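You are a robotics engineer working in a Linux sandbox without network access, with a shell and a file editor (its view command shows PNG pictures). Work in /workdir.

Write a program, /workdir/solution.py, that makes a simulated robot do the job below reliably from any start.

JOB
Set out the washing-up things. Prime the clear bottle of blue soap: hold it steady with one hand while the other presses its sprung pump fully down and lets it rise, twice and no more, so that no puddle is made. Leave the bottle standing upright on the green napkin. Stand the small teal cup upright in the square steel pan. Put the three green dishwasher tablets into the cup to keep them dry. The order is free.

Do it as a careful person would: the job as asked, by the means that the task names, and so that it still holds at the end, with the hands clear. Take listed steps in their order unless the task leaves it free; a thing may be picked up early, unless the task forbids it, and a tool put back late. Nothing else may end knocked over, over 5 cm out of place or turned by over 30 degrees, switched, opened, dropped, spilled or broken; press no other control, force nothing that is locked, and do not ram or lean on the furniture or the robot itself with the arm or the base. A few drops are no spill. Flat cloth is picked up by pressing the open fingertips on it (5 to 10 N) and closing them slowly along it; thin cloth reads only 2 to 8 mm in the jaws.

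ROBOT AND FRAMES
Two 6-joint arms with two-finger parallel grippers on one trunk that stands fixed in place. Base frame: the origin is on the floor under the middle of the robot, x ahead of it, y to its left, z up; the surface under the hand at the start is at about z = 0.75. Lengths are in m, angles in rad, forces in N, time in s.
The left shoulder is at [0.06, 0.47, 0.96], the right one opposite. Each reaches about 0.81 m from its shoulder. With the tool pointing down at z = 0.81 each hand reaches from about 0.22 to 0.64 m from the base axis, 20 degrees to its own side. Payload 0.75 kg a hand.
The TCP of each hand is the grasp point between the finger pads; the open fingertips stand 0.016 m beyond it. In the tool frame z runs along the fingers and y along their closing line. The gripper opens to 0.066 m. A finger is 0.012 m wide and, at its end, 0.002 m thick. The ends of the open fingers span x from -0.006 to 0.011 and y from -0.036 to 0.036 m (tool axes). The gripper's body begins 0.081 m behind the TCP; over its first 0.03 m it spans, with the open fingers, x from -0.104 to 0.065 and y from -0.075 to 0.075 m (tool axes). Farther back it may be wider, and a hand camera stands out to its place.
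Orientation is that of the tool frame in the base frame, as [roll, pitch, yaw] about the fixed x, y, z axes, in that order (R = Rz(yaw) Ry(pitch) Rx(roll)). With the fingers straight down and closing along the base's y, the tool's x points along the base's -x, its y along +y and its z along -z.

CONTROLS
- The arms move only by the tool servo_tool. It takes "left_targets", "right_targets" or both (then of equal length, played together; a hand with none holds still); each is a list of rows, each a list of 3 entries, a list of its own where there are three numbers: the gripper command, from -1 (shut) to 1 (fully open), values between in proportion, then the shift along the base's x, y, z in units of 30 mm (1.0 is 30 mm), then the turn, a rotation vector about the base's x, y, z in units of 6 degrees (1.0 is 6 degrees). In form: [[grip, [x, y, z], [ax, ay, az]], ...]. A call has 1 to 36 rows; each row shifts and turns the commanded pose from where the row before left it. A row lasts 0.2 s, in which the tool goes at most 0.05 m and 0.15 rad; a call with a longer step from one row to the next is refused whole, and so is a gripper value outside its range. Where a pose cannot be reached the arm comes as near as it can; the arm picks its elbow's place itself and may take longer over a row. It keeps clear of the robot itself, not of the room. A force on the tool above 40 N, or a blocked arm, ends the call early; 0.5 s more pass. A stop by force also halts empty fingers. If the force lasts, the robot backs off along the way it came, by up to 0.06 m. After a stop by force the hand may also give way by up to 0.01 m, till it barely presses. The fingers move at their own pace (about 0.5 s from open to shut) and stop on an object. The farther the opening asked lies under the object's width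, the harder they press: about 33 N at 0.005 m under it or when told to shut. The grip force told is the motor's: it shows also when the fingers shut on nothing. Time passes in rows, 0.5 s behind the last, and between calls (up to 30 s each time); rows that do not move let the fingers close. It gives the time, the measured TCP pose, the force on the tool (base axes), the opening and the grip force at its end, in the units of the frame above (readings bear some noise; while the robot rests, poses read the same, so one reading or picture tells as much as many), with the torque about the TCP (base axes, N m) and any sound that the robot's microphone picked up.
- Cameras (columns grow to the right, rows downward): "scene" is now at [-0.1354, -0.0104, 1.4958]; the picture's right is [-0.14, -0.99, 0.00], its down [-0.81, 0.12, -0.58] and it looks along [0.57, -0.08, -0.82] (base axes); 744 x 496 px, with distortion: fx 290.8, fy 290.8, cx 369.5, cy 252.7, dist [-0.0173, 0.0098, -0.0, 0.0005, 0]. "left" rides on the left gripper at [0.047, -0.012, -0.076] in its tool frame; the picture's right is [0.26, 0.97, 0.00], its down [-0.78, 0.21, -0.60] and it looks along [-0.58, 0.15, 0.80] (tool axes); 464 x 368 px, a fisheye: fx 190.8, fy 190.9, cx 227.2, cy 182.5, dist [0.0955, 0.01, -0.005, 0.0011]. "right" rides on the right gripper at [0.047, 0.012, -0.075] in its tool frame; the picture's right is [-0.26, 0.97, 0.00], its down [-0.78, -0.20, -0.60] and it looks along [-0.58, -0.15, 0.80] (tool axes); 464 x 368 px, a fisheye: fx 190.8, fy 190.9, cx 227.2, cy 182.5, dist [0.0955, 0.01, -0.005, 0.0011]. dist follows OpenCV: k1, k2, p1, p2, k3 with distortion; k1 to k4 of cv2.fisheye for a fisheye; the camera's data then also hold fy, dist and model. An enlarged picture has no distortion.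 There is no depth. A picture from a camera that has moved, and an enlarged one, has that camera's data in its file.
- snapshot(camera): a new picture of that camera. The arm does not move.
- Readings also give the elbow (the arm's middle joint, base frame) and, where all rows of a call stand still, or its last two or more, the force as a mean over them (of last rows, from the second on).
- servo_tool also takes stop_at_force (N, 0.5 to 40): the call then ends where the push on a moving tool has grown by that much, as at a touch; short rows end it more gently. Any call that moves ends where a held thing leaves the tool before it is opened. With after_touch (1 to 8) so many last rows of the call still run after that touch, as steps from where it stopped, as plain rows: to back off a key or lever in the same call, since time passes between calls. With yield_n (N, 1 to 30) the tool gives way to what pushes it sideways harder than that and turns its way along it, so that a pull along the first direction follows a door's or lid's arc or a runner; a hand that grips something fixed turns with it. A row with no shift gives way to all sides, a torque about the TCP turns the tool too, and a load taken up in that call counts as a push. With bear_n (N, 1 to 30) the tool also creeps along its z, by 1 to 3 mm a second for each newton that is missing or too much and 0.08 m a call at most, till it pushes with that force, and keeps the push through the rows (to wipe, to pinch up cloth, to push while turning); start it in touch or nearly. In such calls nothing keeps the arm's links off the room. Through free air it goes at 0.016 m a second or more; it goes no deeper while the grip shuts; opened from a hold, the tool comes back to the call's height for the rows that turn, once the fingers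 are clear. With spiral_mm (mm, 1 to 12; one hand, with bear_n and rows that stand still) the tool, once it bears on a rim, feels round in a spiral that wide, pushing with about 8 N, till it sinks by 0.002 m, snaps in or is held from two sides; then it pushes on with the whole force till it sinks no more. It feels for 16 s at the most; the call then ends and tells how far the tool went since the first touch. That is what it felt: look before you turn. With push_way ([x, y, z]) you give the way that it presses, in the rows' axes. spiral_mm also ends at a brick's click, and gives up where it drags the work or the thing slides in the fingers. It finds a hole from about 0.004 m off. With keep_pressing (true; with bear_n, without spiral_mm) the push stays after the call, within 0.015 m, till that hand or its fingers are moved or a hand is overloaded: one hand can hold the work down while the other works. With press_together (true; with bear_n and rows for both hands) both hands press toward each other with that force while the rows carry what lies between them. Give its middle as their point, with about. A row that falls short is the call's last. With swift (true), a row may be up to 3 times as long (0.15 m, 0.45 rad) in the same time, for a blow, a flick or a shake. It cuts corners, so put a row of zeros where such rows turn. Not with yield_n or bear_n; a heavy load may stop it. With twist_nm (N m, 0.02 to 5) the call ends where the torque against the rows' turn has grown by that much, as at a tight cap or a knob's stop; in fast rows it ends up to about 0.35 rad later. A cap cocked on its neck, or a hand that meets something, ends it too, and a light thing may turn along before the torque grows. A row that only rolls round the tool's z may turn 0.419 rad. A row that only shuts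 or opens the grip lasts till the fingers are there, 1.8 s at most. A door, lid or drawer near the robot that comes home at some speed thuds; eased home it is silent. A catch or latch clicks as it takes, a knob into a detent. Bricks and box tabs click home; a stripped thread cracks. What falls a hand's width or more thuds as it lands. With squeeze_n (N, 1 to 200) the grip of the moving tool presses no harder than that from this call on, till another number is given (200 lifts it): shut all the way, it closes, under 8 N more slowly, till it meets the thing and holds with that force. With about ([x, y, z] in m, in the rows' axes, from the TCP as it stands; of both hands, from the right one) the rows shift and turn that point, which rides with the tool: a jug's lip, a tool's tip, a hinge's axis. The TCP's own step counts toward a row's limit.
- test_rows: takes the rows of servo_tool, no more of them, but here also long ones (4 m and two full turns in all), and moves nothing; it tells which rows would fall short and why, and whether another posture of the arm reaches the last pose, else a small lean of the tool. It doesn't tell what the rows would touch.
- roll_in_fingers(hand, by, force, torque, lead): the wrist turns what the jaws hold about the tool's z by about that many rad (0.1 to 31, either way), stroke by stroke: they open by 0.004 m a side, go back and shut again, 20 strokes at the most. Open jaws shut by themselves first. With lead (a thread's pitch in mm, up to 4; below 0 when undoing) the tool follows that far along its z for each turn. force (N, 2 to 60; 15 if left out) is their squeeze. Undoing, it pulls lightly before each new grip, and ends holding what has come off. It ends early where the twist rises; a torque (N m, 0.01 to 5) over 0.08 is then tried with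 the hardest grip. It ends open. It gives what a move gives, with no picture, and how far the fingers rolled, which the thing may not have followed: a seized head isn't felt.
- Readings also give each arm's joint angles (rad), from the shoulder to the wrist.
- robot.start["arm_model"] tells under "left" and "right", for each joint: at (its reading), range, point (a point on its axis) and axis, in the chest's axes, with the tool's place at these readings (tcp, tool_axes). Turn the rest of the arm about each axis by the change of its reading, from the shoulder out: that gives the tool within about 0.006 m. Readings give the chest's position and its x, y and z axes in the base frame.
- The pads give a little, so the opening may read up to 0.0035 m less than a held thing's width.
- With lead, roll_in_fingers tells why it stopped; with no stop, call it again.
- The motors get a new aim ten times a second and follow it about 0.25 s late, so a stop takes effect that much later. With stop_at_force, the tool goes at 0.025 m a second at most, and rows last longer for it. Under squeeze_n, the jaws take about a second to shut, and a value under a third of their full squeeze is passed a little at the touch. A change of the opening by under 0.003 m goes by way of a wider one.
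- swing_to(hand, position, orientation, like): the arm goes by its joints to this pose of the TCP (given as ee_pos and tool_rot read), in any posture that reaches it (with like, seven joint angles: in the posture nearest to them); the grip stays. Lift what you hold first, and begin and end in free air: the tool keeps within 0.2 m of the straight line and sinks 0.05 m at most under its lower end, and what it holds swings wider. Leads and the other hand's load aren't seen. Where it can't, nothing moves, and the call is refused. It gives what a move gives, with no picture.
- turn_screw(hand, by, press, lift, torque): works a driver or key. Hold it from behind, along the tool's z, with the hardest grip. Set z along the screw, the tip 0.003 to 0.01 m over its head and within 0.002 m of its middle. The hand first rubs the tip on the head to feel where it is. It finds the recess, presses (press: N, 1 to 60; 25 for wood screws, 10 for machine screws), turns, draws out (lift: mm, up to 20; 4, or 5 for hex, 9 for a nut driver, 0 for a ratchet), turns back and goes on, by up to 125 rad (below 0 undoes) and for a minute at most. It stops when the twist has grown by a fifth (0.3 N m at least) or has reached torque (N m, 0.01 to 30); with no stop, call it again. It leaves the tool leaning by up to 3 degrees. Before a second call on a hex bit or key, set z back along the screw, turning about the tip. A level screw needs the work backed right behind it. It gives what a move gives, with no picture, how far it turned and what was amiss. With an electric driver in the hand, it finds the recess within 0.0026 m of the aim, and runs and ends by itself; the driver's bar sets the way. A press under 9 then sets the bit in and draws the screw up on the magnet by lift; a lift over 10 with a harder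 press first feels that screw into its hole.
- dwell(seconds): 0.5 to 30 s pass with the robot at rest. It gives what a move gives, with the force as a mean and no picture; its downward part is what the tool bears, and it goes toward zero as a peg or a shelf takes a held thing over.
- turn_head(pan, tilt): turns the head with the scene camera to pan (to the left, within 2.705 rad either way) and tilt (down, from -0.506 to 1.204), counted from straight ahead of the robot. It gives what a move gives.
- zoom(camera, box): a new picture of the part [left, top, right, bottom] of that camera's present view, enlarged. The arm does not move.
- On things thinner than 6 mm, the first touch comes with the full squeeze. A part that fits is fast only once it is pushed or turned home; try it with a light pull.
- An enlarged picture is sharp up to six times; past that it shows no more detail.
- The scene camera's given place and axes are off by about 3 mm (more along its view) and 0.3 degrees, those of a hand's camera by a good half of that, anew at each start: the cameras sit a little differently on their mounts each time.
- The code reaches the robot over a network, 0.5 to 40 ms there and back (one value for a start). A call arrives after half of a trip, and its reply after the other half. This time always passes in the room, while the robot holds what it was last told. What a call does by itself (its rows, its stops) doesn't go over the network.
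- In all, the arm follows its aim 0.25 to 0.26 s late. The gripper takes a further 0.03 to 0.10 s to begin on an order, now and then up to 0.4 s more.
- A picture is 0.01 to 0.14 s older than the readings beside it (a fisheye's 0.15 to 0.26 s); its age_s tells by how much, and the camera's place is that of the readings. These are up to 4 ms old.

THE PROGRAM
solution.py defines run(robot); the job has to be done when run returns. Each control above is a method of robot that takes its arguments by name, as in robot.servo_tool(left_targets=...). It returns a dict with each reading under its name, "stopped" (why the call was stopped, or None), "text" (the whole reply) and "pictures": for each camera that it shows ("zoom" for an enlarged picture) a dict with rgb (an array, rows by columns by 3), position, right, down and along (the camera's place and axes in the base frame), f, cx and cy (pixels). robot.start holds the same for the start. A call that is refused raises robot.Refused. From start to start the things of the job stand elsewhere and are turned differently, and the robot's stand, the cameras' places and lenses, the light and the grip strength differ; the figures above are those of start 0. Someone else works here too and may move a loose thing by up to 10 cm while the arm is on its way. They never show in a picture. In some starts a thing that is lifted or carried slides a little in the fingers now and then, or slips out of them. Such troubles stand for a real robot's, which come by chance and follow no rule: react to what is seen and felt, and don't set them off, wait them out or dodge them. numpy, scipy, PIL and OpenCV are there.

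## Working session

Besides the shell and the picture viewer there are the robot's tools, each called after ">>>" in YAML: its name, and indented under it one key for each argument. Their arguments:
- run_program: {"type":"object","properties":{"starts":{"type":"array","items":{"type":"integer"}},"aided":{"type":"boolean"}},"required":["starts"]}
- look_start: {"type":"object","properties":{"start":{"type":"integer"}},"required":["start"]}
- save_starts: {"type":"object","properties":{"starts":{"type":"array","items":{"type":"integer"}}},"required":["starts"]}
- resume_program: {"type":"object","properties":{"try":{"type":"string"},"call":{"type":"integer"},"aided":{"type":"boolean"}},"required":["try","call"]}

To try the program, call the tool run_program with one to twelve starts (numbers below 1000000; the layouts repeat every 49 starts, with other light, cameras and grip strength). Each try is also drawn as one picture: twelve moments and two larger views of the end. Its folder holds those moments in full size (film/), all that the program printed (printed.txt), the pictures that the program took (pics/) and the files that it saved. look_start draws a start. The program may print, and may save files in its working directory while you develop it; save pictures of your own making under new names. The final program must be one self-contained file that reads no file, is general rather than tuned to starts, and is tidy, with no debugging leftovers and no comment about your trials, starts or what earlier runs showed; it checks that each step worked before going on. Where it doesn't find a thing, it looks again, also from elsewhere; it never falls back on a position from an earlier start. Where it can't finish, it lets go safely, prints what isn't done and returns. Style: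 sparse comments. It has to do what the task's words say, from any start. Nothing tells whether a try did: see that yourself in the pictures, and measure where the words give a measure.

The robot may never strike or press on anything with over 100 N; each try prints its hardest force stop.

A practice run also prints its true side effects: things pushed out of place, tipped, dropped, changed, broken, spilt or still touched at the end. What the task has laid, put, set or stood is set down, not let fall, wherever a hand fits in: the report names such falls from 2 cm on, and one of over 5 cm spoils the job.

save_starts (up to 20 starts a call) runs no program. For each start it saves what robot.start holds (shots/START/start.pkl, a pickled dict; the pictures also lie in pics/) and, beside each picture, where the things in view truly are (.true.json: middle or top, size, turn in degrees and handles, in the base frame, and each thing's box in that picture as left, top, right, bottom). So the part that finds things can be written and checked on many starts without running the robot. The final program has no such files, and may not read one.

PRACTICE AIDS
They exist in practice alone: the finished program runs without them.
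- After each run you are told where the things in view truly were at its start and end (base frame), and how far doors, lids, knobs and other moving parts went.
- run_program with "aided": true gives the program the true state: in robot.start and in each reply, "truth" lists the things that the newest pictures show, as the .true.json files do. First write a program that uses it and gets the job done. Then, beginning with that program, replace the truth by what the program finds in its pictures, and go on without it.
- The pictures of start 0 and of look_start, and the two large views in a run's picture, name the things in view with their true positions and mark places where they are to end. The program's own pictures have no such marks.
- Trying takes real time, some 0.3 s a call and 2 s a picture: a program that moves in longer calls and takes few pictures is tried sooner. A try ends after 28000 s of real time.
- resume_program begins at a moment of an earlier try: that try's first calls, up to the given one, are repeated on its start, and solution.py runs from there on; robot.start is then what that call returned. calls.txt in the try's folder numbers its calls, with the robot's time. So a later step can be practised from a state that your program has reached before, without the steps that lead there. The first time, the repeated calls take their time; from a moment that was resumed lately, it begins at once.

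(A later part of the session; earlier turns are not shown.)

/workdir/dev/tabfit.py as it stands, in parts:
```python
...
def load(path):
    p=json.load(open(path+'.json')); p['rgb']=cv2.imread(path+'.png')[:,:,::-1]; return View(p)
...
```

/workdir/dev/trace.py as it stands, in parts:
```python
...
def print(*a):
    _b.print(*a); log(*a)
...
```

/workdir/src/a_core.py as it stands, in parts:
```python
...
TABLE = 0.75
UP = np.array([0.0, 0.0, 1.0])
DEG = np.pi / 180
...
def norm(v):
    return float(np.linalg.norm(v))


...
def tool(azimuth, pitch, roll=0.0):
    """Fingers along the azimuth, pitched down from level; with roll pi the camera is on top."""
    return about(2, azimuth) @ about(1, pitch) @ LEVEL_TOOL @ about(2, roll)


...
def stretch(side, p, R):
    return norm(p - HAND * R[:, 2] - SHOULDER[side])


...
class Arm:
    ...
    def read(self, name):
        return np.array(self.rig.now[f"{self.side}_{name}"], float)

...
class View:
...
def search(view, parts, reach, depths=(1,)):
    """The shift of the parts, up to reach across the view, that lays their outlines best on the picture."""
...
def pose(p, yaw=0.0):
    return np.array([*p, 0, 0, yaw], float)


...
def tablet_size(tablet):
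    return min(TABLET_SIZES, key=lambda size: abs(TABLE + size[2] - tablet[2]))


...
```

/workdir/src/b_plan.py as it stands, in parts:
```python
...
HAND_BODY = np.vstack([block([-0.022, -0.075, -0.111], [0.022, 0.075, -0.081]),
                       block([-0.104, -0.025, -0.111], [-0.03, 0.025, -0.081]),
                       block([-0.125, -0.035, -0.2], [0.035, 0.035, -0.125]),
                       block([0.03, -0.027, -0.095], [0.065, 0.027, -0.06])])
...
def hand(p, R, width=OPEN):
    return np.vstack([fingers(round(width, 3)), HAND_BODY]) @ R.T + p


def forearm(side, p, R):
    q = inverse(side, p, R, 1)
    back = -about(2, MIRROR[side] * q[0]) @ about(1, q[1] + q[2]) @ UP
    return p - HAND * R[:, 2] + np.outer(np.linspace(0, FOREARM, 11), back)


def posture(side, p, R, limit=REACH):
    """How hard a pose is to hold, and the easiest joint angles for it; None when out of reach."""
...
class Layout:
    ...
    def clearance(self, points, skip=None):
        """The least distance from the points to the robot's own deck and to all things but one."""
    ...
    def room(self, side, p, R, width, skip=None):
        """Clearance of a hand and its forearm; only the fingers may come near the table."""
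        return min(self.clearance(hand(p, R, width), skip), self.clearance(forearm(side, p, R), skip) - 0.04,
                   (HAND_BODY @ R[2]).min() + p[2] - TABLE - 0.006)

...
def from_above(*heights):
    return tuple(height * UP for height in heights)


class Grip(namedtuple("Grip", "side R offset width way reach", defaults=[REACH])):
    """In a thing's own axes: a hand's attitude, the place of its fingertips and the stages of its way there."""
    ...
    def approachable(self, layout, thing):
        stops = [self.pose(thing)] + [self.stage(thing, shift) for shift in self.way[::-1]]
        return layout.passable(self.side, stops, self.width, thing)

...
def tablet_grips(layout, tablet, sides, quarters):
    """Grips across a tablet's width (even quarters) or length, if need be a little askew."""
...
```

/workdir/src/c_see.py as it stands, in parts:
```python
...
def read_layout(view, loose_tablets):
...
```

>>> run_program:
  starts: [2024,2025,2036,2039,2041,2046,2011,2015]

```text
start 2024: the program ran to its end; ended at 299 s after 283 calls; force stops 0; side effects: none; picture: runs/047_start2024/film.png
truly, at the start (base frame, m): hand soap bottle middle [0.559, -0.034, 0.828], turned -167.0 degrees; hand soap pump middle [0.558, -0.03, 0.928], slid to -0.0 (shut 0.0, open 0.013); green napkin middle [0.52, -0.26, 0.75], its own corners [[0.647, -0.091, 0.75], [0.35, -0.133, 0.75], [0.392, -0.429, 0.75], [0.689, -0.388, 0.75]], 100% lying open; brush cup middle [0.4, 0.25, 0.788], turned 180.0 degrees; cakepan top [0.55, 0.14, 0.754], turned -180.0 degrees; dishwasher tablet middle [0.337, 0.07, 0.758], turned -171.0 degrees; dishwasher tablet middle [0.287, 0.011, 0.758], turned -82.0 degrees; dishwasher tablet middle [0.363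, -0.012, 0.758], turned -176.0 degrees; cake pan middle [0.55, 0.14, 0.772], turned -180.0 degrees
truly, at the end (base frame, m): hand soap bottle middle [0.522, -0.269, 0.829], turned 89.0 degrees; hand soap pump middle [0.526, -0.269, 0.929], slid to -0.0 (shut 0.0, open 0.013); green napkin middle [0.52, -0.26, 0.75], its own corners [[0.648, -0.092, 0.75], [0.351, -0.133, 0.75], [0.392, -0.429, 0.75], [0.689, -0.388, 0.75]], 100% lying open; brush cup middle [0.51, 0.169, 0.792], turned -180.0 degrees; cakepan top [0.55, 0.14, 0.754], turned -180.0 degrees; dishwasher tablet middle [0.509, 0.169, 0.766], turned 163.0 degrees; dishwasher tablet middle [0.512, 0.171, 0.782], turned -31.0 degrees; dishwasher tablet middle [0.512, 0.167, 0.798], turned -40.0 degrees; bunch of keys middle [0.4, -0.28, 0.754], turned -150.0 degrees
truly, parts that move: hand soap pump slides from 0 (shut) to 13 (open) mm: -0 at the start, -0 to 13 on the way, -0 at the end
Done.

start 2025: the program ran to its end; ended at 297 s after 289 calls; force stops 0; side effects: none; picture: runs/047_start2025/film.png
truly, at the start (base frame, m): hand soap bottle middle [0.583, 0.059, 0.828], turned 178.0 degrees; hand soap pump middle [0.583, 0.063, 0.928], slid to -0.0 (shut 0.0, open 0.013); green napkin middle [0.52, -0.16, 0.75], its own corners [[0.647, 0.009, 0.75], [0.35, -0.033, 0.75], [0.392, -0.329, 0.75], [0.689, -0.288, 0.75]], 100% lying open; brush cup middle [0.4, 0.35, 0.788], turned 180.0 degrees; cakepan top [0.55, 0.24, 0.754], turned -180.0 degrees; dishwasher tablet middle [0.335, 0.228, 0.758], turned -85.0 degrees; dishwasher tablet middle [0.244, 0.117, 0.758], turned -74.0 degrees; dishwasher tablet middle [0.336, 0.082, 0.758], turned 96.0 degrees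; cake pan middle [0.55, 0.24, 0.772], turned -180.0 degrees
truly, at the end (base frame, m): hand soap bottle middle [0.53, -0.16, 0.829], turned 90.0 degrees; hand soap pump middle [0.534, -0.16, 0.929], slid to -0.0 (shut 0.0, open 0.013); green napkin middle [0.52, -0.16, 0.75], its own corners [[0.647, 0.009, 0.75], [0.35, -0.033, 0.75], [0.392, -0.329, 0.75], [0.689, -0.288, 0.75]], 100% lying open; brush cup middle [0.552, 0.249, 0.792], turned 179.0 degrees; cakepan top [0.55, 0.24, 0.754], turned 180.0 degrees; dishwasher tablet middle [0.551, 0.252, 0.798], turned -19.0 degrees; dishwasher tablet middle [0.553, 0.252, 0.782], turned -5.0 degrees; dishwasher tablet middle [0.553, 0.251, 0.766], turned 163.0 degrees; bunch of keys middle [0.4, -0.18, 0.754], turned -150.0 degrees
truly, parts that move: hand soap pump slides from 0 (shut) to 13 (open) mm: -0 at the start, -0 to 12.1 on the way, -0 at the end
Done.

start 2036: the program ran to its end; ended at 287 s after 284 calls; force stops 0; side effects: none; picture: runs/047_start2036/film.png
truly, at the start (base frame, m): hand soap bottle middle [0.527, 0.064, 0.828], turned 173.0 degrees; hand soap pump middle [0.528, 0.068, 0.928], slid to -0.0 (shut 0.0, open 0.013); green napkin middle [0.52, -0.16, 0.75], its own corners [[0.647, 0.009, 0.75], [0.35, -0.033, 0.75], [0.392, -0.33, 0.75], [0.689, -0.288, 0.75]], 100% lying open; brush cup middle [0.4, 0.35, 0.788], turned 180.0 degrees; cakepan top [0.55, 0.24, 0.754], turned 180.0 degrees; dishwasher tablet middle [0.415, 0.232, 0.758], turned -28.0 degrees; dishwasher tablet middle [0.267, 0.114, 0.758], turned 49.0 degrees; dishwasher tablet middle [0.346, 0.109, 0.758], turned -130.0 degrees; bunch of keys middle [0.4, -0.18, 0.754],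 turned -150.0 degrees
truly, at the end (base frame, m): hand soap bottle middle [0.527, -0.164, 0.829], turned 90.0 degrees; hand soap pump middle [0.532, -0.164, 0.929], slid to -0.0 (shut 0.0, open 0.013); green napkin middle [0.519, -0.16, 0.75], its own corners [[0.644, 0.008, 0.75], [0.35, -0.033, 0.75], [0.394, -0.329, 0.75], [0.69, -0.284, 0.75]], 100% lying open; brush cup middle [0.552, 0.249, 0.792], turned -175.0 degrees; cakepan top [0.55, 0.24, 0.754], turned 180.0 degrees; dishwasher tablet middle [0.551, 0.248, 0.798], turned -15.0 degrees; dishwasher tablet middle [0.552, 0.249, 0.766], turned 165.0 degrees; dishwasher tablet middle [0.551, 0.249, 0.782], turned -9.0 degrees; bunch of keys middle [0.4, -0.18, 0.754], turned -150.0 degrees
truly, parts that move: hand soap pump slides from 0 (shut) to 13 (open) mm: -0 at the start, -0 to 13 on the way, -0 at the end
Done.

start 2039: the program ran to its end; ended at 317 s after 302 calls; force stops 0; side effects: none; picture: runs/047_start2039/film.png
truly, at the start (base frame, m): hand soap bottle middle [0.574, 0.014, 0.828], turned -120.0 degrees; hand soap pump middle [0.571, 0.016, 0.928], slid to -0.0 (shut 0.0, open 0.013); green napkin middle [0.57, -0.21, 0.75], its own corners [[0.697, -0.041, 0.75], [0.4, -0.083, 0.75], [0.442, -0.38, 0.75], [0.739, -0.338, 0.75]], 100% lying open; brush cup middle [0.45, 0.3, 0.788], turned 180.0 degrees; cakepan top [0.6, 0.19, 0.754], turned 180.0 degrees; dishwasher tablet middle [0.362, 0.18, 0.758], turned 125.0 degrees; dishwasher tablet middle [0.27, 0.126, 0.758], turned 85.0 degrees; dishwasher tablet middle [0.406, 0.073, 0.758], turned -119.0 degrees
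truly, at the end (base frame, m): hand soap bottle middle [0.576, -0.205, 0.829], turned -19.0 degrees; hand soap pump middle [0.574, -0.209, 0.929], slid to -0.0 (shut 0.0, open 0.013); green napkin middle [0.569, -0.204, 0.75], its own corners [[0.698, -0.042, 0.75], [0.404, -0.091, 0.75], [0.448, -0.376, 0.75], [0.739, -0.312, 0.75]], 97% lying open; brush cup middle [0.557, 0.214, 0.792], turned 173.0 degrees; cakepan top [0.6, 0.19, 0.754], turned 180.0 degrees; dishwasher tablet middle [0.558, 0.215, 0.766], turned 153.0 degrees; dishwasher tablet middle [0.553, 0.213, 0.798], turned -43.0 degrees; dishwasher tablet middle [0.554, 0.214, 0.782], turned -36.0 degrees; bunch of keys middle [0.453, -0.231, 0.754], turned -150.0 degrees
truly, parts that move: hand soap pump slides from 0 (shut) to 13 (open) mm: -0 at the start, -0 to 13 on the way, -0 at the end
Looking again: the tablet is not where it was.
Done.

start 2041: the program ran to its end; ended at 308 s after 314 calls; force stops 0; side effects: none; picture: runs/047_start2041/film.png
truly, at the start (base frame, m): hand soap bottle middle [0.553, 0.022, 0.828], turned -65.0 degrees; hand soap pump middle [0.549, 0.02, 0.928], slid to -0.0 (shut 0.0, open 0.013); green napkin middle [0.52, -0.21, 0.75], its own corners [[0.647, -0.041, 0.75], [0.35, -0.083, 0.75], [0.392, -0.38, 0.75], [0.689, -0.338, 0.75]], 100% lying open; brush cup middle [0.4, 0.3, 0.788], turned 180.0 degrees; cakepan top [0.55, 0.19, 0.754], turned 180.0 degrees; dishwasher tablet middle [0.365, 0.179, 0.758], turned -96.0 degrees; dishwasher tablet middle [0.256, 0.115, 0.758], turned -26.0 degrees; dishwasher tablet middle [0.365, 0.058, 0.758], turned -86.0 degrees; cake pan middle [0.55, 0.19, 0.772], turned 180.0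 degrees
truly, at the end (base frame, m): hand soap bottle middle [0.505, -0.202, 0.829], turned 17.0 degrees; hand soap pump middle [0.507, -0.206, 0.929], slid to -0.0 (shut 0.0, open 0.013); green napkin middle [0.521, -0.219, 0.751], its own corners [[0.64, -0.051, 0.75], [0.384, -0.093, 0.75], [0.387, -0.378, 0.75], [0.685, -0.345, 0.75]], 98% lying open; brush cup middle [0.529, 0.199, 0.792], turned -180.0 degrees; cakepan top [0.55, 0.19, 0.754], turned 180.0 degrees; dishwasher tablet middle [0.527, 0.197, 0.782], turned -32.0 degrees; dishwasher tablet middle [0.53, 0.199, 0.766], turned -28.0 degrees; dishwasher tablet middle [0.526, 0.196, 0.798], turned -38.0 degrees; bunch of keys middle [0.401, -0.231, 0.754], turned -151.0 degrees
truly, parts that move: hand soap pump slides from 0 (shut) to 13 (open) mm: -0 at the start, -0 to 13 on the way, -0 at the end
STOP call 27 stopped in row 1 (right hand): the held thing left the tool; the comma
Looking again: the right arm was stopped: stopped in row 1 (right hand): the held thing left the tool; the commanded pose is now the measured one.
Looking again: the bottle is not where it was.
Looking again: the cup is not in the fingers.
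Done.

start 2046: the program ran to its end; ended at 342 s after 321 calls; force stops 0; side effects: none; picture: runs/047_start2046/film.png
truly, at the start (base frame, m): hand soap bottle middle [0.586, -0.04, 0.828], turned -105.0 degrees; hand soap pump middle [0.582, -0.039, 0.928], slid to -0.0 (shut 0.0, open 0.013); green napkin middle [0.62, -0.26, 0.75], its own corners [[0.747, -0.091, 0.75], [0.45, -0.133, 0.75], [0.492, -0.429, 0.75], [0.789, -0.388, 0.75]], 100% lying open; brush cup middle [0.5, 0.25, 0.788], turned 180.0 degrees; cakepan top [0.65, 0.14, 0.754], turned -180.0 degrees; dishwasher tablet middle [0.464, 0.058, 0.758], turned -135.0 degrees; dishwasher tablet middle [0.325, 0.028, 0.758], turned -3.0 degrees; dishwasher tablet middle [0.424, -0.003, 0.758], turned -160.0 degrees; bunch of keys middle [0.5, -0.28, 0.754], turned -150.0 degrees
truly, at the end (base frame, m): hand soap bottle middle [0.621, -0.263, 0.829], turned -32.0 degrees; hand soap pump middle [0.619, -0.267, 0.929], slid to -0.0 (shut 0.0, open 0.013); green napkin middle [0.62, -0.26, 0.75], its own corners [[0.747, -0.091, 0.75], [0.45, -0.133, 0.75], [0.492, -0.429, 0.75], [0.789, -0.388, 0.75]], 100% lying open; brush cup middle [0.611, 0.162, 0.792], turned -158.0 degrees; cakepan top [0.65, 0.14, 0.754], turned -180.0 degrees; dishwasher tablet middle [0.608, 0.162, 0.782], turned -178.0 degrees; dishwasher tablet middle [0.611, 0.159, 0.766], turned 1.0 degrees; dishwasher tablet middle [0.611, 0.161, 0.798], turned -4.0 degrees; bunch of keys middle [0.5, -0.28, 0.754], turned -150.0 degrees
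truly, parts that move: hand soap pump slides from 0 (shut) to 13 (open) mm: -0 at the start, -0 to 13 on the way, -0 at the end
Done.

start 2011: the program ran to its end; ended at 269 s after 282 calls; force stops 0; side effects: none; picture: runs/047_start2011/film.png
truly, at the start (base frame, m): hand soap bottle middle [0.385, -0.018, 0.828], turned 156.0 degrees; hand soap pump middle [0.387, -0.014, 0.928], slid to -0.0 (shut 0.0, open 0.013); green napkin middle [0.52, -0.26, 0.75], its own corners [[0.647, -0.091, 0.75], [0.35, -0.133, 0.75], [0.392, -0.429, 0.75], [0.689, -0.388, 0.75]], 100% lying open; brush cup middle [0.4, 0.25, 0.788], turned 180.0 degrees; cakepan top [0.55, 0.14, 0.754], turned -180.0 degrees; dishwasher tablet middle [0.26, 0.149, 0.758], turned 44.0 degrees; dishwasher tablet middle [0.283, 0.063, 0.758], turned 88.0 degrees; dishwasher tablet middle [0.416, 0.104, 0.758], turned -82.0 degrees; cake pan middle [0.55, 0.14, 0.772], turned -180.0 degrees; bunch of keys middle [0.4, -0.28, 0.754], turned -150.0 degrees
truly, at the end (base frame, m): hand soap bottle middle [0.52, -0.262, 0.829], turned 110.0 degrees; hand soap pump middle [0.524, -0.261, 0.929], slid to -0.0 (shut 0.0, open 0.013); green napkin middle [0.52, -0.261, 0.75], its own corners [[0.648, -0.091, 0.75], [0.352, -0.135, 0.75], [0.392, -0.429, 0.75], [0.689, -0.389, 0.75]], 100% lying open; brush cup middle [0.509, 0.167, 0.792], turned 179.0 degrees; cakepan top [0.55, 0.14, 0.754], turned 180.0 degrees; dishwasher tablet middle [0.509, 0.17, 0.782], turned 137.0 degrees; dishwasher tablet middle [0.51, 0.167, 0.766], turned 131.0 degrees; dishwasher tablet middle [0.51, 0.17, 0.798], turned -33.0 degrees; bunch of keys middle [0.4, -0.28, 0.754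], turned -150.0 degrees
truly, parts that move: hand soap pump slides from 0 (shut) to 13 (open) mm: -0 at the start, -0 to 13 on the way, -0 at the end
Done.

start 2015: the program ran to its end; ended at 230 s after 230 calls; force stops 0; side effects: none; picture: runs/047_start2015/film.png
truly, at the start (base frame, m): hand soap bottle middle [0.425, 0.062, 0.828], turned 179.0 degrees; hand soap pump middle [0.425, 0.066, 0.928], slid to -0.0 (shut 0.0, open 0.013); green napkin middle [0.57, -0.21, 0.75], its own corners [[0.697, -0.041, 0.75], [0.4, -0.083, 0.75], [0.442, -0.379, 0.75], [0.739, -0.338, 0.75]], 100% lying open; brush cup middle [0.45, 0.3, 0.788], turned 180.0 degrees; cakepan top [0.6, 0.19, 0.754], turned -180.0 degrees; dishwasher tablet middle [0.358, 0.191, 0.758], turned 137.0 degrees; dishwasher tablet middle [0.341, 0.091, 0.758], turned -57.0 degrees; dishwasher tablet middle [0.565, 0.052, 0.758], turned -157.0 degrees; bunch of keys middle [0.45, -0.23, 0.754], turned -150.0 degrees
truly, at the end (base frame, m): hand soap bottle middle [0.549, -0.233, 0.829], turned 141.0 degrees; hand soap pump middle [0.552, -0.23, 0.929], slid to -0.0 (shut 0.0, open 0.013); green napkin middle [0.565, -0.202, 0.75], its own corners [[0.697, -0.043, 0.75], [0.402, -0.085, 0.75], [0.455, -0.37, 0.75], [0.716, -0.327, 0.75]], 93% lying open; brush cup middle [0.553, 0.207, 0.792], turned -179.0 degrees; cakepan top [0.6, 0.19, 0.754], turned -180.0 degrees; dishwasher tablet middle [0.553, 0.209, 0.766], turned 164.0 degrees; dishwasher tablet middle [0.552, 0.209, 0.782], turned -17.0 degrees; dishwasher tablet middle [0.565, 0.052, 0.758], turned -157.0 degrees; bunch of keys middle [0.453, -0.228, 0.754], turned -152.0 degrees
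truly, parts that move: hand soap pump slides from 0 (shut) to 13 (open) mm: -0 at the start, -0 to 13 on the way, -0 at the end
Not done: 2 of 3 tablets are in the cup.
```

```bash
cd /workdir; grep -v "^ *see" runs/047_start2015/trace.txt | cut -c1-260 | tail -32; echo ======; grep -n -A22 "PRIME" runs/047_start2025/trace.txt | cut -c1-220; cat dev/trace.py | head -120
```

```text
SURVEY s050 {'bot': '552 -221 51', 'cup': '453 317 0', 'pan': '602 205 0', 'nap': '576 -196 9'} ['566 64 24 h16'] [([456.3, -223.4], 41)] gap -161.5
   truth 
CARRY t=195 call 198 the cup left lift 0.063 to [561.7 224.6] turn -0
 l jaws[0.02] c199 p [ 283.   398.7 1095.5] w 19.7 g 0.0 F [-0.2 -1.5  0.2] | 
 l go c202 off [-1.4  0.9  0.1] w 19.7 | 
  d051 see cup jump [ -2.3 -11.4   1.1] lean/yaw [1.2 0.2 0. ] q 0.85
 l go c204 off [ 0.6  2.1 -0.8] w 19.7 | 
  d052 see cup jump [ 0.4 -2.6  3. ] lean/yaw [ 2.2  0.6 -0. ] q 1.00
 l go c206 off [-1.2  0.3  1.3] w 19.7 | 
  d053 see cup jump [-0.4  0.2 -4.4] lean/yaw [2.3 0.9 0. ] q 1.00
 l go c208 off [-0.   0.6 -0.7] w 19.7 | 
  d054 see cup jump [ 0.4 -0.9  0.1] lean/yaw [2.5 1.1 0. ] q 1.00
 l go c210 off [-0.1  0.3 -0.8] w 19.7 | 
  FINAL cup err [-0.9 -1.  -0.3] q 0.98 pitch 87 stretch 0.408
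 l jaws[0.0] c212 p [424.  314.7 826.3] w 4.3 g 33.3 F [ 5.7 -1.4  7.3] | 
 l go c213 off [ 1.1 -3.7  0.4] w 4.0 | 
  HOVER off [ 1.1 -3.7  0.4] stretch 0.428 dt 1.6
  d055 INHAND cup [-1.8  1.4  3. ] lean [0.3 0.8] q 0.81 
 l go c216 off [-0.1 -1.8 -0.2] w 4.0 | 
  HOVER off [-0.1 -1.8 -0.2] stretch 0.493 dt 2.3
  d056 INHAND cup [-2.1  1.   3.5] lean [0.1 1. ] q 0.80 
 l go c218 off [ 0.7  2.  -2.8] w 4.0 | 
  HOVER off [ 0.7  2.  -2.8] stretch 0.559 dt 2.6
  d057 INHAND cup [-2.1  1.3  4.1] lean [0.1 0.9] q 0.87 
 l press[2.0, 2.6] c222 p [530.  218.8 833.1] w 4.0 g 32.7 F [ 4.6 -3.3  5.8] | 
 l jaws[0.02] c223 p [530.3 218.6 833.1] w 20.0 g 0.0 F [ 7.6 -3.1  0.2] | 
 l rise[0.008] c225 p [524.  221.1 839.3] w 20.0 g 0.0 F [-8.7  4.4 -6.8] | 
 l go c226 off [ 3.2  2.7 -4.4] w 20.0 | 
 l go c227 off [-0.1 -2.   0.6] w 20.0 | 
SURVEY s058 {'bot': '552 -221 51', 'cup': '563 224 -0', 'pan': '603 205 0', 'nap': '576 -196 9'} ['566 64 24 h16'] [([456.3, -223.4], 41)] gap -161.5
   truth 
Not done: 2 of 3 tablets are in the cup.
======
170:PRIME t=180 call 176 
171- l jaws[0.0] c177 p [ 281.   399.4 1095.6] w 0.0 g 23.7 F [ 5.3 -3.4  4.1] | 
172- r jaws[0.06] c178 p [ 283.  -399.5 1095.1] w 59.5 g 0.1 F [9.4 3.1 5.4] | 
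173- r go c182 off [ 2.7 -1.2  0.6] w 59.5 | 
174-  d053 see bot jump [ 5.8 -1.3 11.6] lean/yaw [-1.2 -2.7  0. ] q 0.83
175- r go c184 off [ 0.7  0.6 -1.3] w 59.5 | 
176-  d054 see bot jump [ 1.2  2.4 -2.7] lean/yaw [-0.8 -3.3  0. ] q 0.81
177- r go c186 off [-0.6 -1.1 -0.4] w 59.5 | 
178-  d055 see bot jump [-2.4  0.   0.2] lean/yaw [-0.4 -3.5  0. ] q 0.73
179- r go c188 off [1.  1.3 0.7] w 59.5 | 
180-  FINAL bot err [-2.4  0.8  0.2] q 0.77 pitch 24 stretch 0.290
181- r press[10] c190 p [ 305.2 -103.   924.4] w 59.5 g 0.1 F [ -2.2 -10.4  15.9] | 
182-  pump depth -1.7 tips [-0.1  2.2 20.1] Fh [ -2.2 -10.4  15.9] 
183-  PLACE bot [ 0.1 -0. ]
184- l go c194 off [ 0.  -0.8 -3.5] w 0.0 | 
185-  d056 see bot jump [  3.8 -14.4  -3. ] lean/yaw [ 0.1 -2.6  0. ] q 0.90
186- l go c196 off [-0.4  0.5  1.9] w 0.0 | 
187-  d057 see bot jump [ 0.9 -1.6  1.5] lean/yaw [ 0.1 -3.  -0. ] q 0.90
188- l go c198 off [-2.1 -0.3 -1.6] w 0.0 | 
189-  d058 see bot jump [-2.   1.1 -3.9] lean/yaw [ 0.2 -2.6 -0. ] q 0.88
190- l go c200 off [2.4 2.8 0.1] w 0.0 | 
191-  d059 see bot jump [-1.7  1.5  0.5] lean/yaw [ 0.2 -2.5  0. ] q 0.78
192- l go c202 off [-0.7  0.3  0.1] w 0.0 | 


# ---- dev only: trace to a file
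import builtins as _b
_LOG = open('trace.txt', 'w')
def log(*a):
    _b.print(*a, file=_LOG, flush=True)
def print(*a):
    _b.print(*a); log(*a)
def _nm(shape): return getattr(shape, '__name__', None) and shape.__name__[:3] or 'box' + shape.args[1][:1]
_locate = locate
_RIG = []
def locate(view, shape, x0, sigma, reach, *a):
    x, q = _locate(view, shape, x0, sigma, reach, *a)
    log(f'  d{_N[0] + 1:03d} see', _nm(shape), 'jump', mm(x[:3] - x0[:3]), 'lean/yaw', np.round((x[3:6] - np.r_[0, 0, x0[5]]) / DEG, 1), 'q %.2f' % q)
    shot(view, shape(x), _nm(shape))
    return x, q
_LAST = {}
def _tr(full=False):
    out = []
    for t in _RIG[0].now.get('truth', []):
        s = None
        if t['name'] in ('hand soap bottle', 'brush cup', 'dishwasher tablet', 'cake pan', 'bunch of keys'):
            s = t['name'].split()[-1][:3] + ' %.0f %.0f %.0f t%s' % (t['centre'][0] * 1e3, t['centre'][1] * 1e3, t['foot_top_z'][0] * 1e3, t.get('tilt'))
        if t['name'] == 'hand soap pump': s = 'pump %.1f' % abs(t['now'] * 1e3)
        if t['name'] == 'green napkin': s = 'nap %.0f %.0f %.2f' % (t['centre'][0] * 1e3, t['centre'][1] * 1e3, t['lies_open'])
        if s: out.append(s)
    new = [s for s in out if full or s not in _LAST.get('all', [])]
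    _LAST['all'] = (out + _LAST.get('all', []))[:60]
    return '; '.join(new)
def _wrap(cls, name, after):
    f = getattr(cls, name)
    def g(self, *a, **k):
        t0 = _RIG[0].now['time'] if _RIG else 0
        r = f(self, *a, **k)
        after(self, r, a, k, t0)
        return r
    setattr(cls, name, g)
_wrap(Rig, '__init__', lambda s, r, a, k, t0: _RIG.append(s))
def _call(s, r, a, k, t0):
    _LAST['n'] = _LAST.get('n', 0) + 1
    if r.get('stopped'): print('STOP call', _LAST['n'], r['stopped'][:70])
    for arm in (s.left, s.right):
        if 'left_force' in r and norm(arm.read('force')) > 33: log('   HIGHF', a[0], 'c%d' % _LAST['n'], arm.side, arm.read('force'), 'stretch %.3f' % stretch(arm.side, arm.p, arm.R))
    snd = [l for l in r.get('text', '').splitlines() if 'thud' in l or 'heard' in l or 'sound' in l.lower()]
    if snd: log('   SOUND call', _LAST['n'], snd)
_wrap(Rig, 'call', _call)
for _n in ('press', 'rise', 'jaws'):
    _wrap(Arm, _n, lambda s, r, a, k, t0, _n=_n: log(f' {s.side[0]} {_n}{np.round(a, 3).tolist()} c{_LAST["n"]} p', mm(s.p), 'w', mm(s.width), 'g', s.read('gripper_force'), 'F', s.read('force'), '|', _tr()))
_wrap(Arm, 'go', lambda s, r, a, k, t0: log(f' {s.side[0]} go c{_LAST["n"]} off', mm(s.p - a[0]), 'w', mm(s.width), '|', _tr()))
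_wrap(Job, 'hover', lambda s, r, a, k, t0: log('  HOVER off', mm(s.arms[a[0].side].p - a[0].stage(a[1], a[2] * UP)[0]), 'stretch %.3f' % stretch(a[0].side, s.arms[a[0].side].p, s.arms[a[0].side].R), 'dt %.1f' % (s.rig.now['time'] - t0)))
_wrap(Job, 'pump', lambda s, r, a, k, t0: log('  pump depth', mm(r[6]), 'tips', mm((a[0].p + a[0].R @ TIP - r[:3]) @ frame(r) @ about(2, bearing(a[0].R[:, 2]) - r[5])), 'Fh', a[0].read('force'), _tr()))
def _final(s, r, a, k, t0):
    grip, kind = a[0], a[2]; arm = s.arms[grip.side]
    x, q = _locate(arm.look(r[:3], kind.radius + 0.012), kind.shapes[0], r[:6], kind.sigma, 0.012)
    log('  FINAL', kind.name[4:7], 'err', mm((arm.p - grip.pose(x)[0]) @ about(2, bearing(arm.R[:, 1]) - np.pi / 2)), 'q %.2f' % q, 'pitch %.0f' % np.degrees(np.arcsin(-arm.R[2, 2])), 'stretch %.3f' % stretch(arm.side, arm.p, arm.R))
_wrap(Job, 'home_in', _final)
def _inhand(s, r, a, k, t0):
    grip, place, lift, kind = a; arm = s.arms[grip.side]
    F = arm.R @ grip.R.T
    yaw = bearing(F[:, 0]); lean = turn_of(F @ about(2, -yaw))
    x0 = np.r_[arm.p + arm.R @ TIP - F @ grip.offset, lean[:2], yaw]
    view = arm.look(x0[:3], kind.radius + 0.012)
    x, q = _locate(view, kind.shapes[0], x0, kind.sigma, 0.012)
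    shot(view, kind.shapes[0](x), 'inhand')
    log(f'  d{_N[0]:03d} INHAND', kind.name[4:7], mm(x[:3] - x0[:3]), 'lean', np.round((x[3:5] - x0[3:5]) / DEG, 1), 'q %.2f' % q, _tr())
_wrap(Job, 'hover', _inhand)
_read_layout = read_layout
def read_layout(view, n):
    _N[0] += 1
    _pk.dump((_RIG[0].now['pictures']['zoom'], _RIG[0].now.get('truth', [])), open(f's{_N[0]:03d}.pkl', 'wb'))
    L = _read_layout(view, n)
    f = lambda x: None if x is None else '%.0f %.0f %.0f' % (x[0] * 1e3, x[1] * 1e3, x[5] / DEG)
    log(f'SURVEY s{_N[0]:03d}', {n[:3]: f(getattr(L, n)) for n in THINGS}, [f(t) + ' h%.0f' % (1e3 * (t[2] - TABLE)) for t in L.tablets], [(mm(m[:2]).tolist(), round(r * 1e3)) for m, r in L.clutter],
        'gap %.1f' % (1e3 * (-L.on_napkin(L.bottle) - BOTTLE_RADIUS)) if L.bottle is not None and L.napkin is not None else '')
    log('   truth', _tr(True))
    return L
for _n in ('prime', 'carry', 'fetch', 'deliver', 'lay_down'):
    def _before(name):
        f = getattr(Job, name)
        def g(self, *a, **k):
            more = f'{a[1].name} {a[0].grip.side} lift {a[0].lift} to {mm(a[0].places[2][:2])} turn {(a[0].places[2][5] - a[0].places[0][5]) / DEG:.0f}' if name == 'carry' else ''
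            log(name.upper(), 't=%.0f' % self.rig.now['time'], 'call', _LAST['n'], more); return f(self, *a, **k)
        setattr(Job, name, g)
    _before(_n)

_settle = settle
def settle(view, shape, x, reach):
    r = _settle(view, shape, x, reach)
    if reach == 0.05: log('  PLACE', _nm(shape), None if r is None else mm(r[:2] - x[:2]))
    return r
```

View /workdir/runs/047_start2015/film.png

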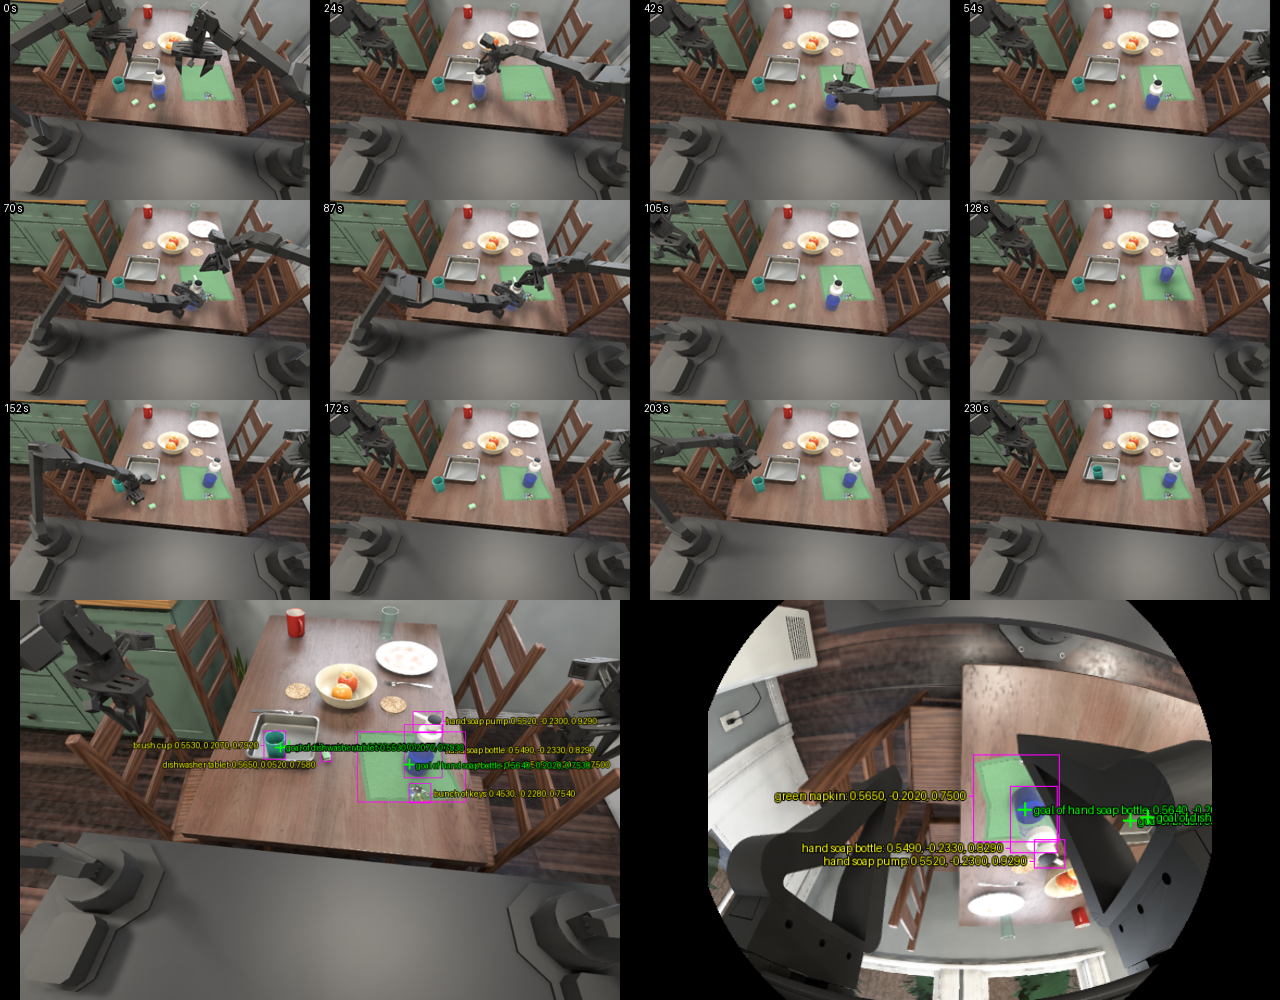

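```bash
cd /workdir; grep -E "^SURVEY|^CARRY|^PRIME|^FETCH" runs/047_start2015/trace.txt | cut -c1-220; sed -n 193,215p runs/047_start2025/trace.txt | cut -c1-200; cat > dev/far.py <<'EOF'
import pickle, sys
exec(''.join(open(f'/workdir/src/{n}.py').read() for n in ('a_core','b_plan','c_see','d_job')))
pic,_ = pickle.load(open('/workdir/runs/047_start2015/s050.pkl','rb'))
L = read_layout(View(pic), 1)
t = L.tablets[0]
def show(L):
    gs = list(tablet_grips(L, t, ['left','right'], range(4)))
    print(len(gs), [(g.side[0], round(c,1), round(stretch(g.side,*g.pose(t)),3)) for c,g in gs[:6]])
    n=0
    for side in ('left','right'):
        for q in range(4):
            for ask in (0,10,-10,20,-20):
                for tip in (-45,45,-40,40):
                    R=tool((90*q+ask)*DEG,(90+tip)*DEG); size=tablet_size(t)
                    g=Grip(side,R,-0.007*UP,size[1-q%2]+0.012+0.004*bool(ask),from_above(0.085,0.045,0.027,0.013))
                    p,RR=g.pose(t); s=stretch(side,p,RR)
                    if s<0.6: print(side,q,ask,tip,'s %.3f'%s,'post',posture(side,p,RR) is not None,'room %.3f'%L.room(side,p,RR,g.width,t), 'hand %.3f'%L.clearance(hand(p,RR,g.width),t),'fore %.3f'%(L.clearance(forearm(side,p,RR),t)-0.04),'body %.3f'%((HAND_BODY @ RR[2]).min() + p[2] - TABLE - 0.006), g.approachable(L,t))
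show(L)
EOF
python dev/far.py
```

```text
SURVEY s001 {'bot': '426 74 89', 'cup': '453 316 0', 'pan': '602 205 0', 'nap': '573 -197 8'} ['340 104 124 h16', '356 204 136 h16'] [([453.8, -225.8], 40)] gap 101.1
SURVEY s002 {'bot': '411 71 94', 'cup': '423 313 0', 'pan': None, 'nap': '570 -189 11'} ['326 96 128 h16', '338 192 136 h16', '548 66 32 h16'] [([449.6, -222.7], 41)] gap 96.7
CARRY t=13 call 8 the bottle right lift 0.025 to [ 369.4 -126.4] turn -81
SURVEY s011 {'bot': '378 -115 14', 'cup': '453 316 0', 'pan': '602 205 0', 'nap': '573 -197 8'} ['340 104 124 h16', '356 204 136 h16', '566 64 24 h16'] [([453.8, -225.8], 40)] gap -7.5
PRIME t=49 call 42 
SURVEY s021 {'bot': '376 -116 13', 'cup': '451 315 0', 'pan': '602 205 0', 'nap': '573 -197 8'} ['340 104 124 h16', '356 204 136 h16', '566 64 24 h16'] [([453.8, -225.8], 40)] gap -5.2
CARRY t=106 call 101 the bottle right lift 0.025 to [ 573.1 -197.2] turn 7
SURVEY s030 {'bot': '552 -221 51', 'cup': '453 316 0', 'pan': '602 205 0', 'nap': '576 -196 9'} ['340 104 124 h16', '356 204 136 h16', '566 64 24 h16'] [([456.3, -223.4], 41)] gap -161.3
FETCH t=140 call 132 
SURVEY s040 {'bot': '552 -221 51', 'cup': '453 317 0', 'pan': '602 205 0', 'nap': '576 -196 9'} ['340 104 124 h16', '566 64 24 h16'] [([456.3, -223.4], 41)] gap -161.5
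FETCH t=168 call 165 
SURVEY s050 {'bot': '552 -221 51', 'cup': '453 317 0', 'pan': '602 205 0', 'nap': '576 -196 9'} ['566 64 24 h16'] [([456.3, -223.4], 41)] gap -161.5
CARRY t=195 call 198 the cup left lift 0.063 to [561.7 224.6] turn -0
SURVEY s058 {'bot': '552 -221 51', 'cup': '563 224 -0', 'pan': '603 205 0', 'nap': '576 -196 9'} ['566 64 24 h16'] [([456.3, -223.4], 41)] gap -161.5
  FINAL bot err [-0.7  0.2 -0. ] q 0.79 pitch 45 stretch 0.527
 l press[12] c204 p [ 316.4 -106.2  947.5] w 0.0 g 23.2 F [ 3.2 -2.8 12.4] | 
  pump depth 10.6 tips [ 1.2  2.9 19.7] Fh [-1.2 -4.8 15.7] 
 l rise[0.028] c208 p [ 315.7 -104.8  977.4] w 0.0 g 23.2 F [-0.3  1.8 -7.7] | 
  pump depth -1.6 tips [ 1.5  2.9 19.9] Fh [-1.1 -4.6 15.8] 
  d060 see bot jump [ 0.7 -0.5  2.4] lean/yaw [ 0.2 -2.7  0. ] q 0.87
 l go c211 off [ 1.6  1.5 -1.5] w 0.0 | 
 l press[12] c212 p [ 320.1 -104.4  947.3] w 0.0 g 23.3 F [ 5.2 -8.1 10.2] | 
  pump depth 10.5 tips [ 1.5  3.6 19.9] Fh [-1.3 -3.  16.5] 
 l rise[0.028] c216 p [ 319.5 -101.8  980.9] w 0.0 g 22.7 F [ 0.8 -0.7 -8.2] | 
  pump depth -1.6 tips [ 1.6  3.5 19.7] Fh [-0.8 -3.2 16.5] 
 l go c218 off [-1.1 -2.1 -0.2] w 0.0 | 
 l go c219 off [-0.4 -1.1 -0.8] w 0.0 | 
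 r rise[0.01] c223 p [ 303.  -109.7  939.6] w 59.5 g 0.1 F [ -0.1  -3.  -11.5] | 
 r go c224 off [-0.6  0.7  0.4] w 59.5 | 
 r go c225 off [1.1 0.1 1. ] w 59.5 | 
SURVEY s061 {'bot': '319 -99 8', 'cup': '395 357 -0', 'pan': '546 248 0', 'nap': '518 -151 8'} [] [([402.7, -187.2], 33)] gap 0.6
   truth 
CARRY t=232 call 229 the bottle right lift 0.025 to [ 518.2 -150.6] turn -8
 r jaws[0.06] c230 p [ 281.2 -400.  1091.9] w 59.5 g 0.0 F [ 1.1  2.  -6. ] | 
 r go c232 off [-0.4  0.  -0.6] w 59.5 | 
  d062 see bot jump [  8.4 -18.4   1. ] lean/yaw [-2.9 -1.2  0. ] q 0.88
 r go c234 off [ 1.2 -2.2  0.2] w 59.5 | 
0 []
left 0 0 -45 s 0.597 post False room 0.007 hand 0.007 fore 0.079 body 0.013 False
left 0 0 -40 s 0.600 post False room 0.007 hand 0.007 fore 0.091 body 0.022 False
left 0 -10 -45 s 0.573 post True room 0.001 hand 0.001 fore 0.079 body 0.013 True
left 0 -10 -40 s 0.578 post True room 0.001 hand 0.001 fore 0.091 body 0.022 True
left 0 -20 -45 s 0.550 post True room -0.007 hand -0.007 fore 0.079 body 0.013 False
left 0 -20 -40 s 0.558 post True room -0.005 hand -0.005 fore 0.091 body 0.022 False
left 1 0 45 s 0.518 post True room -0.008 hand -0.008 fore 0.051 body -0.005 False
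left 1 0 40 s 0.528 post True room -0.008 hand -0.008 fore 0.064 body 0.008 False
left 1 10 45 s 0.505 post True room -0.007 hand -0.007 fore 0.056 body -0.005 False
left 1 10 40 s 0.517 post True room -0.008 hand -0.008 fore 0.069 body 0.008 False
left 1 -10 45 s 0.536 post True room -0.008 hand -0.008 fore 0.056 body -0.005 False
left 1 -10 40 s 0.544 post True room -0.007 hand -0.007 fore 0.068 body 0.008 False
left 1 20 45 s 0.498 post False room -0.008 hand -0.008 fore 0.063 body -0.005 False
left 1 20 40 s 0.510 post False room -0.006 hand -0.006 fore 0.075 body 0.008 False
left 1 -20 45 s 0.558 post True room -0.007 hand -0.007 fore 0.058 body -0.005 False
left 1 -20 40 s 0.564 post True room -0.008 hand -0.008 fore 0.069 body 0.008 False
left 2 0 45 s 0.596 post False room -0.005 hand 0.009 fore 0.073 body -0.005 False
left 2 0 40 s 0.599 post False room 0.007 hand 0.007 fore 0.086 body 0.008 False
left 2 -10 45 s 0.571 post True room -0.005 hand 0.001 fore 0.073 body -0.005 True
left 2 -10 40 s 0.576 post True room 0.002 hand 0.002 fore 0.086 body 0.008 True
left 2 -20 45 s 0.548 post True room -0.007 hand -0.007 fore 0.073 body -0.005 False
left 2 -20 40 s 0.555 post True room -0.007 hand -0.007 fore 0.086 body 0.008 False
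left 3 0 -45 s 0.522 post True room -0.006 hand -0.006 fore 0.056 body 0.013 False
left 3 0 -40 s 0.533 post True room -0.006 hand -0.006 fore 0.070 body 0.022 False
left 3 10 -45 s 0.510 post True room -0.008 hand -0.008 fore 0.061 body 0.013 False
left 3 10 -40 s 0.522 post True room -0.008 hand -0.008 fore 0.074 body 0.022 False
left 3 -10 -45 s 0.539 post True room -0.007 hand -0.007 fore 0.061 body 0.013 False
left 3 -10 -40 s 0.548 post True room -0.008 hand -0.008 fore 0.074 body 0.022 False
left 3 20 -45 s 0.503 post False room -0.008 hand -0.008 fore 0.068 body 0.013 False
left 3 20 -40 s 0.516 post True room -0.008 hand -0.008 fore 0.079 body 0.022 False
left 3 -20 -45 s 0.560 post True room -0.008 hand -0.008 fore 0.063 body 0.013 False
left 3 -20 -40 s 0.567 post True room -0.007 hand -0.007 fore 0.074 body 0.022 False
right 0 10 -45 s 0.592 post False room 0.011 hand 0.011 fore 0.079 body 0.013 False
right 0 20 -45 s 0.588 post False room 0.013 hand 0.016 fore 0.099 body 0.013 False
right 2 0 45 s 0.598 post False room -0.005 hand 0.009 fore 0.073 body -0.005 False
right 2 10 45 s 0.588 post False room -0.005 hand 0.013 fore 0.082 body -0.005 False
right 2 10 40 s 0.600 post False room 0.008 hand 0.011 fore 0.086 body 0.008 False
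right 2 20 45 s 0.583 post True room -0.005 hand 0.016 fore 0.103 body -0.005 True
right 2 20 40 s 0.596 post False room 0.008 hand 0.016 fore 0.093 body 0.008 False
```

```bash
cd /workdir; grep -h -A1 -E "^ [lr] press\[(12|18|24)\]" runs/0{2[4-9],3[0-7],47}_*/trace.txt | grep -v "^--" | paste - - | python3 -c "
import sys,re,collections
d=collections.defaultdict(list)
for l in sys.stdin:
    f=re.search(r'press\[(\d+)\]',l).group(1); m=re.search(r'pump depth ([-\d.]+)',l); t=re.findall(r'pump (\d+\.\d)',l)
    if m: d[f].append((float(m.group(1)), float(t[-1]) if t else None))
for f,v in d.items(): print(f,len(v),'est',sorted(a for a,b in v)[:8],'true',sorted(b for a,b in v if b is not None)[:12])
"; cat dev/plan_test.py | head -40; grep -h "^SURVEY" runs/0{2[4-9],3[0-7],47}_*/trace.txt | wc -l
```

```text
12 86 est [8.0, 8.7, 8.8, 9.7, 9.9, 9.9, 10.0, 10.0] true [11.3, 11.3, 11.9, 12.0, 12.2, 12.5, 12.5, 12.6, 12.8, 12.9, 12.9, 13.0]
18 9 est [11.4, 11.7, 11.7, 11.7, 11.8, 11.8, 11.8, 11.9] true [13.0, 13.0]
import json,glob,time,sys
exec(open('/workdir/src/a_core.py').read()+open('/workdir/src/b_plan.py').read())
np.set_printoptions(precision=2, suppress=True, linewidth=200)
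def from_truth(items):
    L=Layout()
    for t in items:
        n=t['name']
        if n=='hand soap bottle': L.bottle=pose(at_height(t['centre'],TABLE+COLLAR_Z),t['yaw']*DEG-np.pi/2)
        if n=='brush cup': L.cup=pose(at_height(t['centre'],t['foot_top_z'][1]))
        if n=='cake pan': L.pan=pose(at_height(t['centre'],TABLE+PAN_HEIGHT),t['yaw']*DEG)
        if n=='green napkin': L.napkin=pose(at_height(t['centre'],TABLE),bearing(np.subtract(t['corners'][1],t['corners'][0])))
        if n=='bunch of keys': L.clutter=[(at_height(np.add(t['centre'],[0,-0.009,0]),TABLE),0.041)]
        if n=='dishwasher tablet' and all(norm(k[:2]-t['centre'][:2])>0.005 for k in L.tablets): L.tablets.append(pose(at_height(t['centre'],t['foot_top_z'][1]),t['yaw']*DEG))
    return L
def layout(s):
    items=[]
    for f in glob.glob(f'/workdir/shots/{s}/pics/*.true.json'):
        d=json.load(open(f)); items+=d if isinstance(d,list) else d.get('things',d)
    L=from_truth(items)
    if L.pan is None: L.pan=pose(at_height(L.napkin[:3]+[0.03,0.4,0],0.795))
    if L.cup is None: L.cup=pose(at_height(L.napkin[:3]+[-0.12,0.51,0],0.825))
    return L
def desc(g,p):
    z=g.R[:,2]; return f"{g.side[0]} d{wrap(bearing(z)-outward(g.side,p[:3]))/DEG:4.0f} p{np.degrees(np.arcsin(-z[2])):3.0f}"
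if __name__: pass
425
```

```bash
cd /workdir; python3 - <<'EOF'
import re,glob,ast,numpy as np
for f in sorted(glob.glob('runs/0*/trace.txt')):
    if not 24<=int(f[5:8])<=47: continue
    prev=None; first=None
    for l in open(f):
        if l.startswith('SURVEY'):
            try: ts=ast.literal_eval(re.search(r"\} (\[.*?\]) \[",l).group(1))
            except Exception: continue
            P=[np.array(list(map(float,t.split()[:2]))) for t in ts]
            pan=re.search(r"'pan': '(\d+) (\d+)",l)
            if prev is not None and carried==False:
                new=[p for p in P if all(np.linalg.norm(p-q)>40 for q in seen)]
                gone=[q for q in prev if all(np.linalg.norm(p-q)>40 for p in P)]
                if new and gone and pan: print(f[5:-10],gone[0],'->',new[0],'d',new[0]-gone[0],'rel pan',new[0]-np.array(list(map(float,pan.groups()))))
            seen=(seen if prev is not None else [])+P
            prev=P; carried=False
        if l.startswith('CARRY') and 'tablet' in l: carried=True
EOF
```

```text
024_start205 [378.  52.] -> [338. 140.] d [-40.  88.] rel pan [-259.    0.]
025_start251 [358. 198.] -> [446. 196.] d [88. -2.] rel pan [-157.    0.]
025_start271 [416.  88.] -> [438.  26.] d [ 22. -62.] rel pan [-166. -117.]
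033_start327 [392.  82.] -> [478.  94.] d [86. 12.] rel pan [-176.  -54.]
034_start272 [340. 106.] -> [282.  50.] d [-58. -56.] rel pan [-262. -186.]
034_start331 [324.  30.] -> [372. -54.] d [ 48. -84.] rel pan [-280. -197.]
035_start272 [408. 228.] -> [320. 270.] d [-88.  42.] rel pan [-224.   34.]
047_start2039 [268. 126.] -> [312.  58.] d [ 44. -68.] rel pan [-285. -134.]
```

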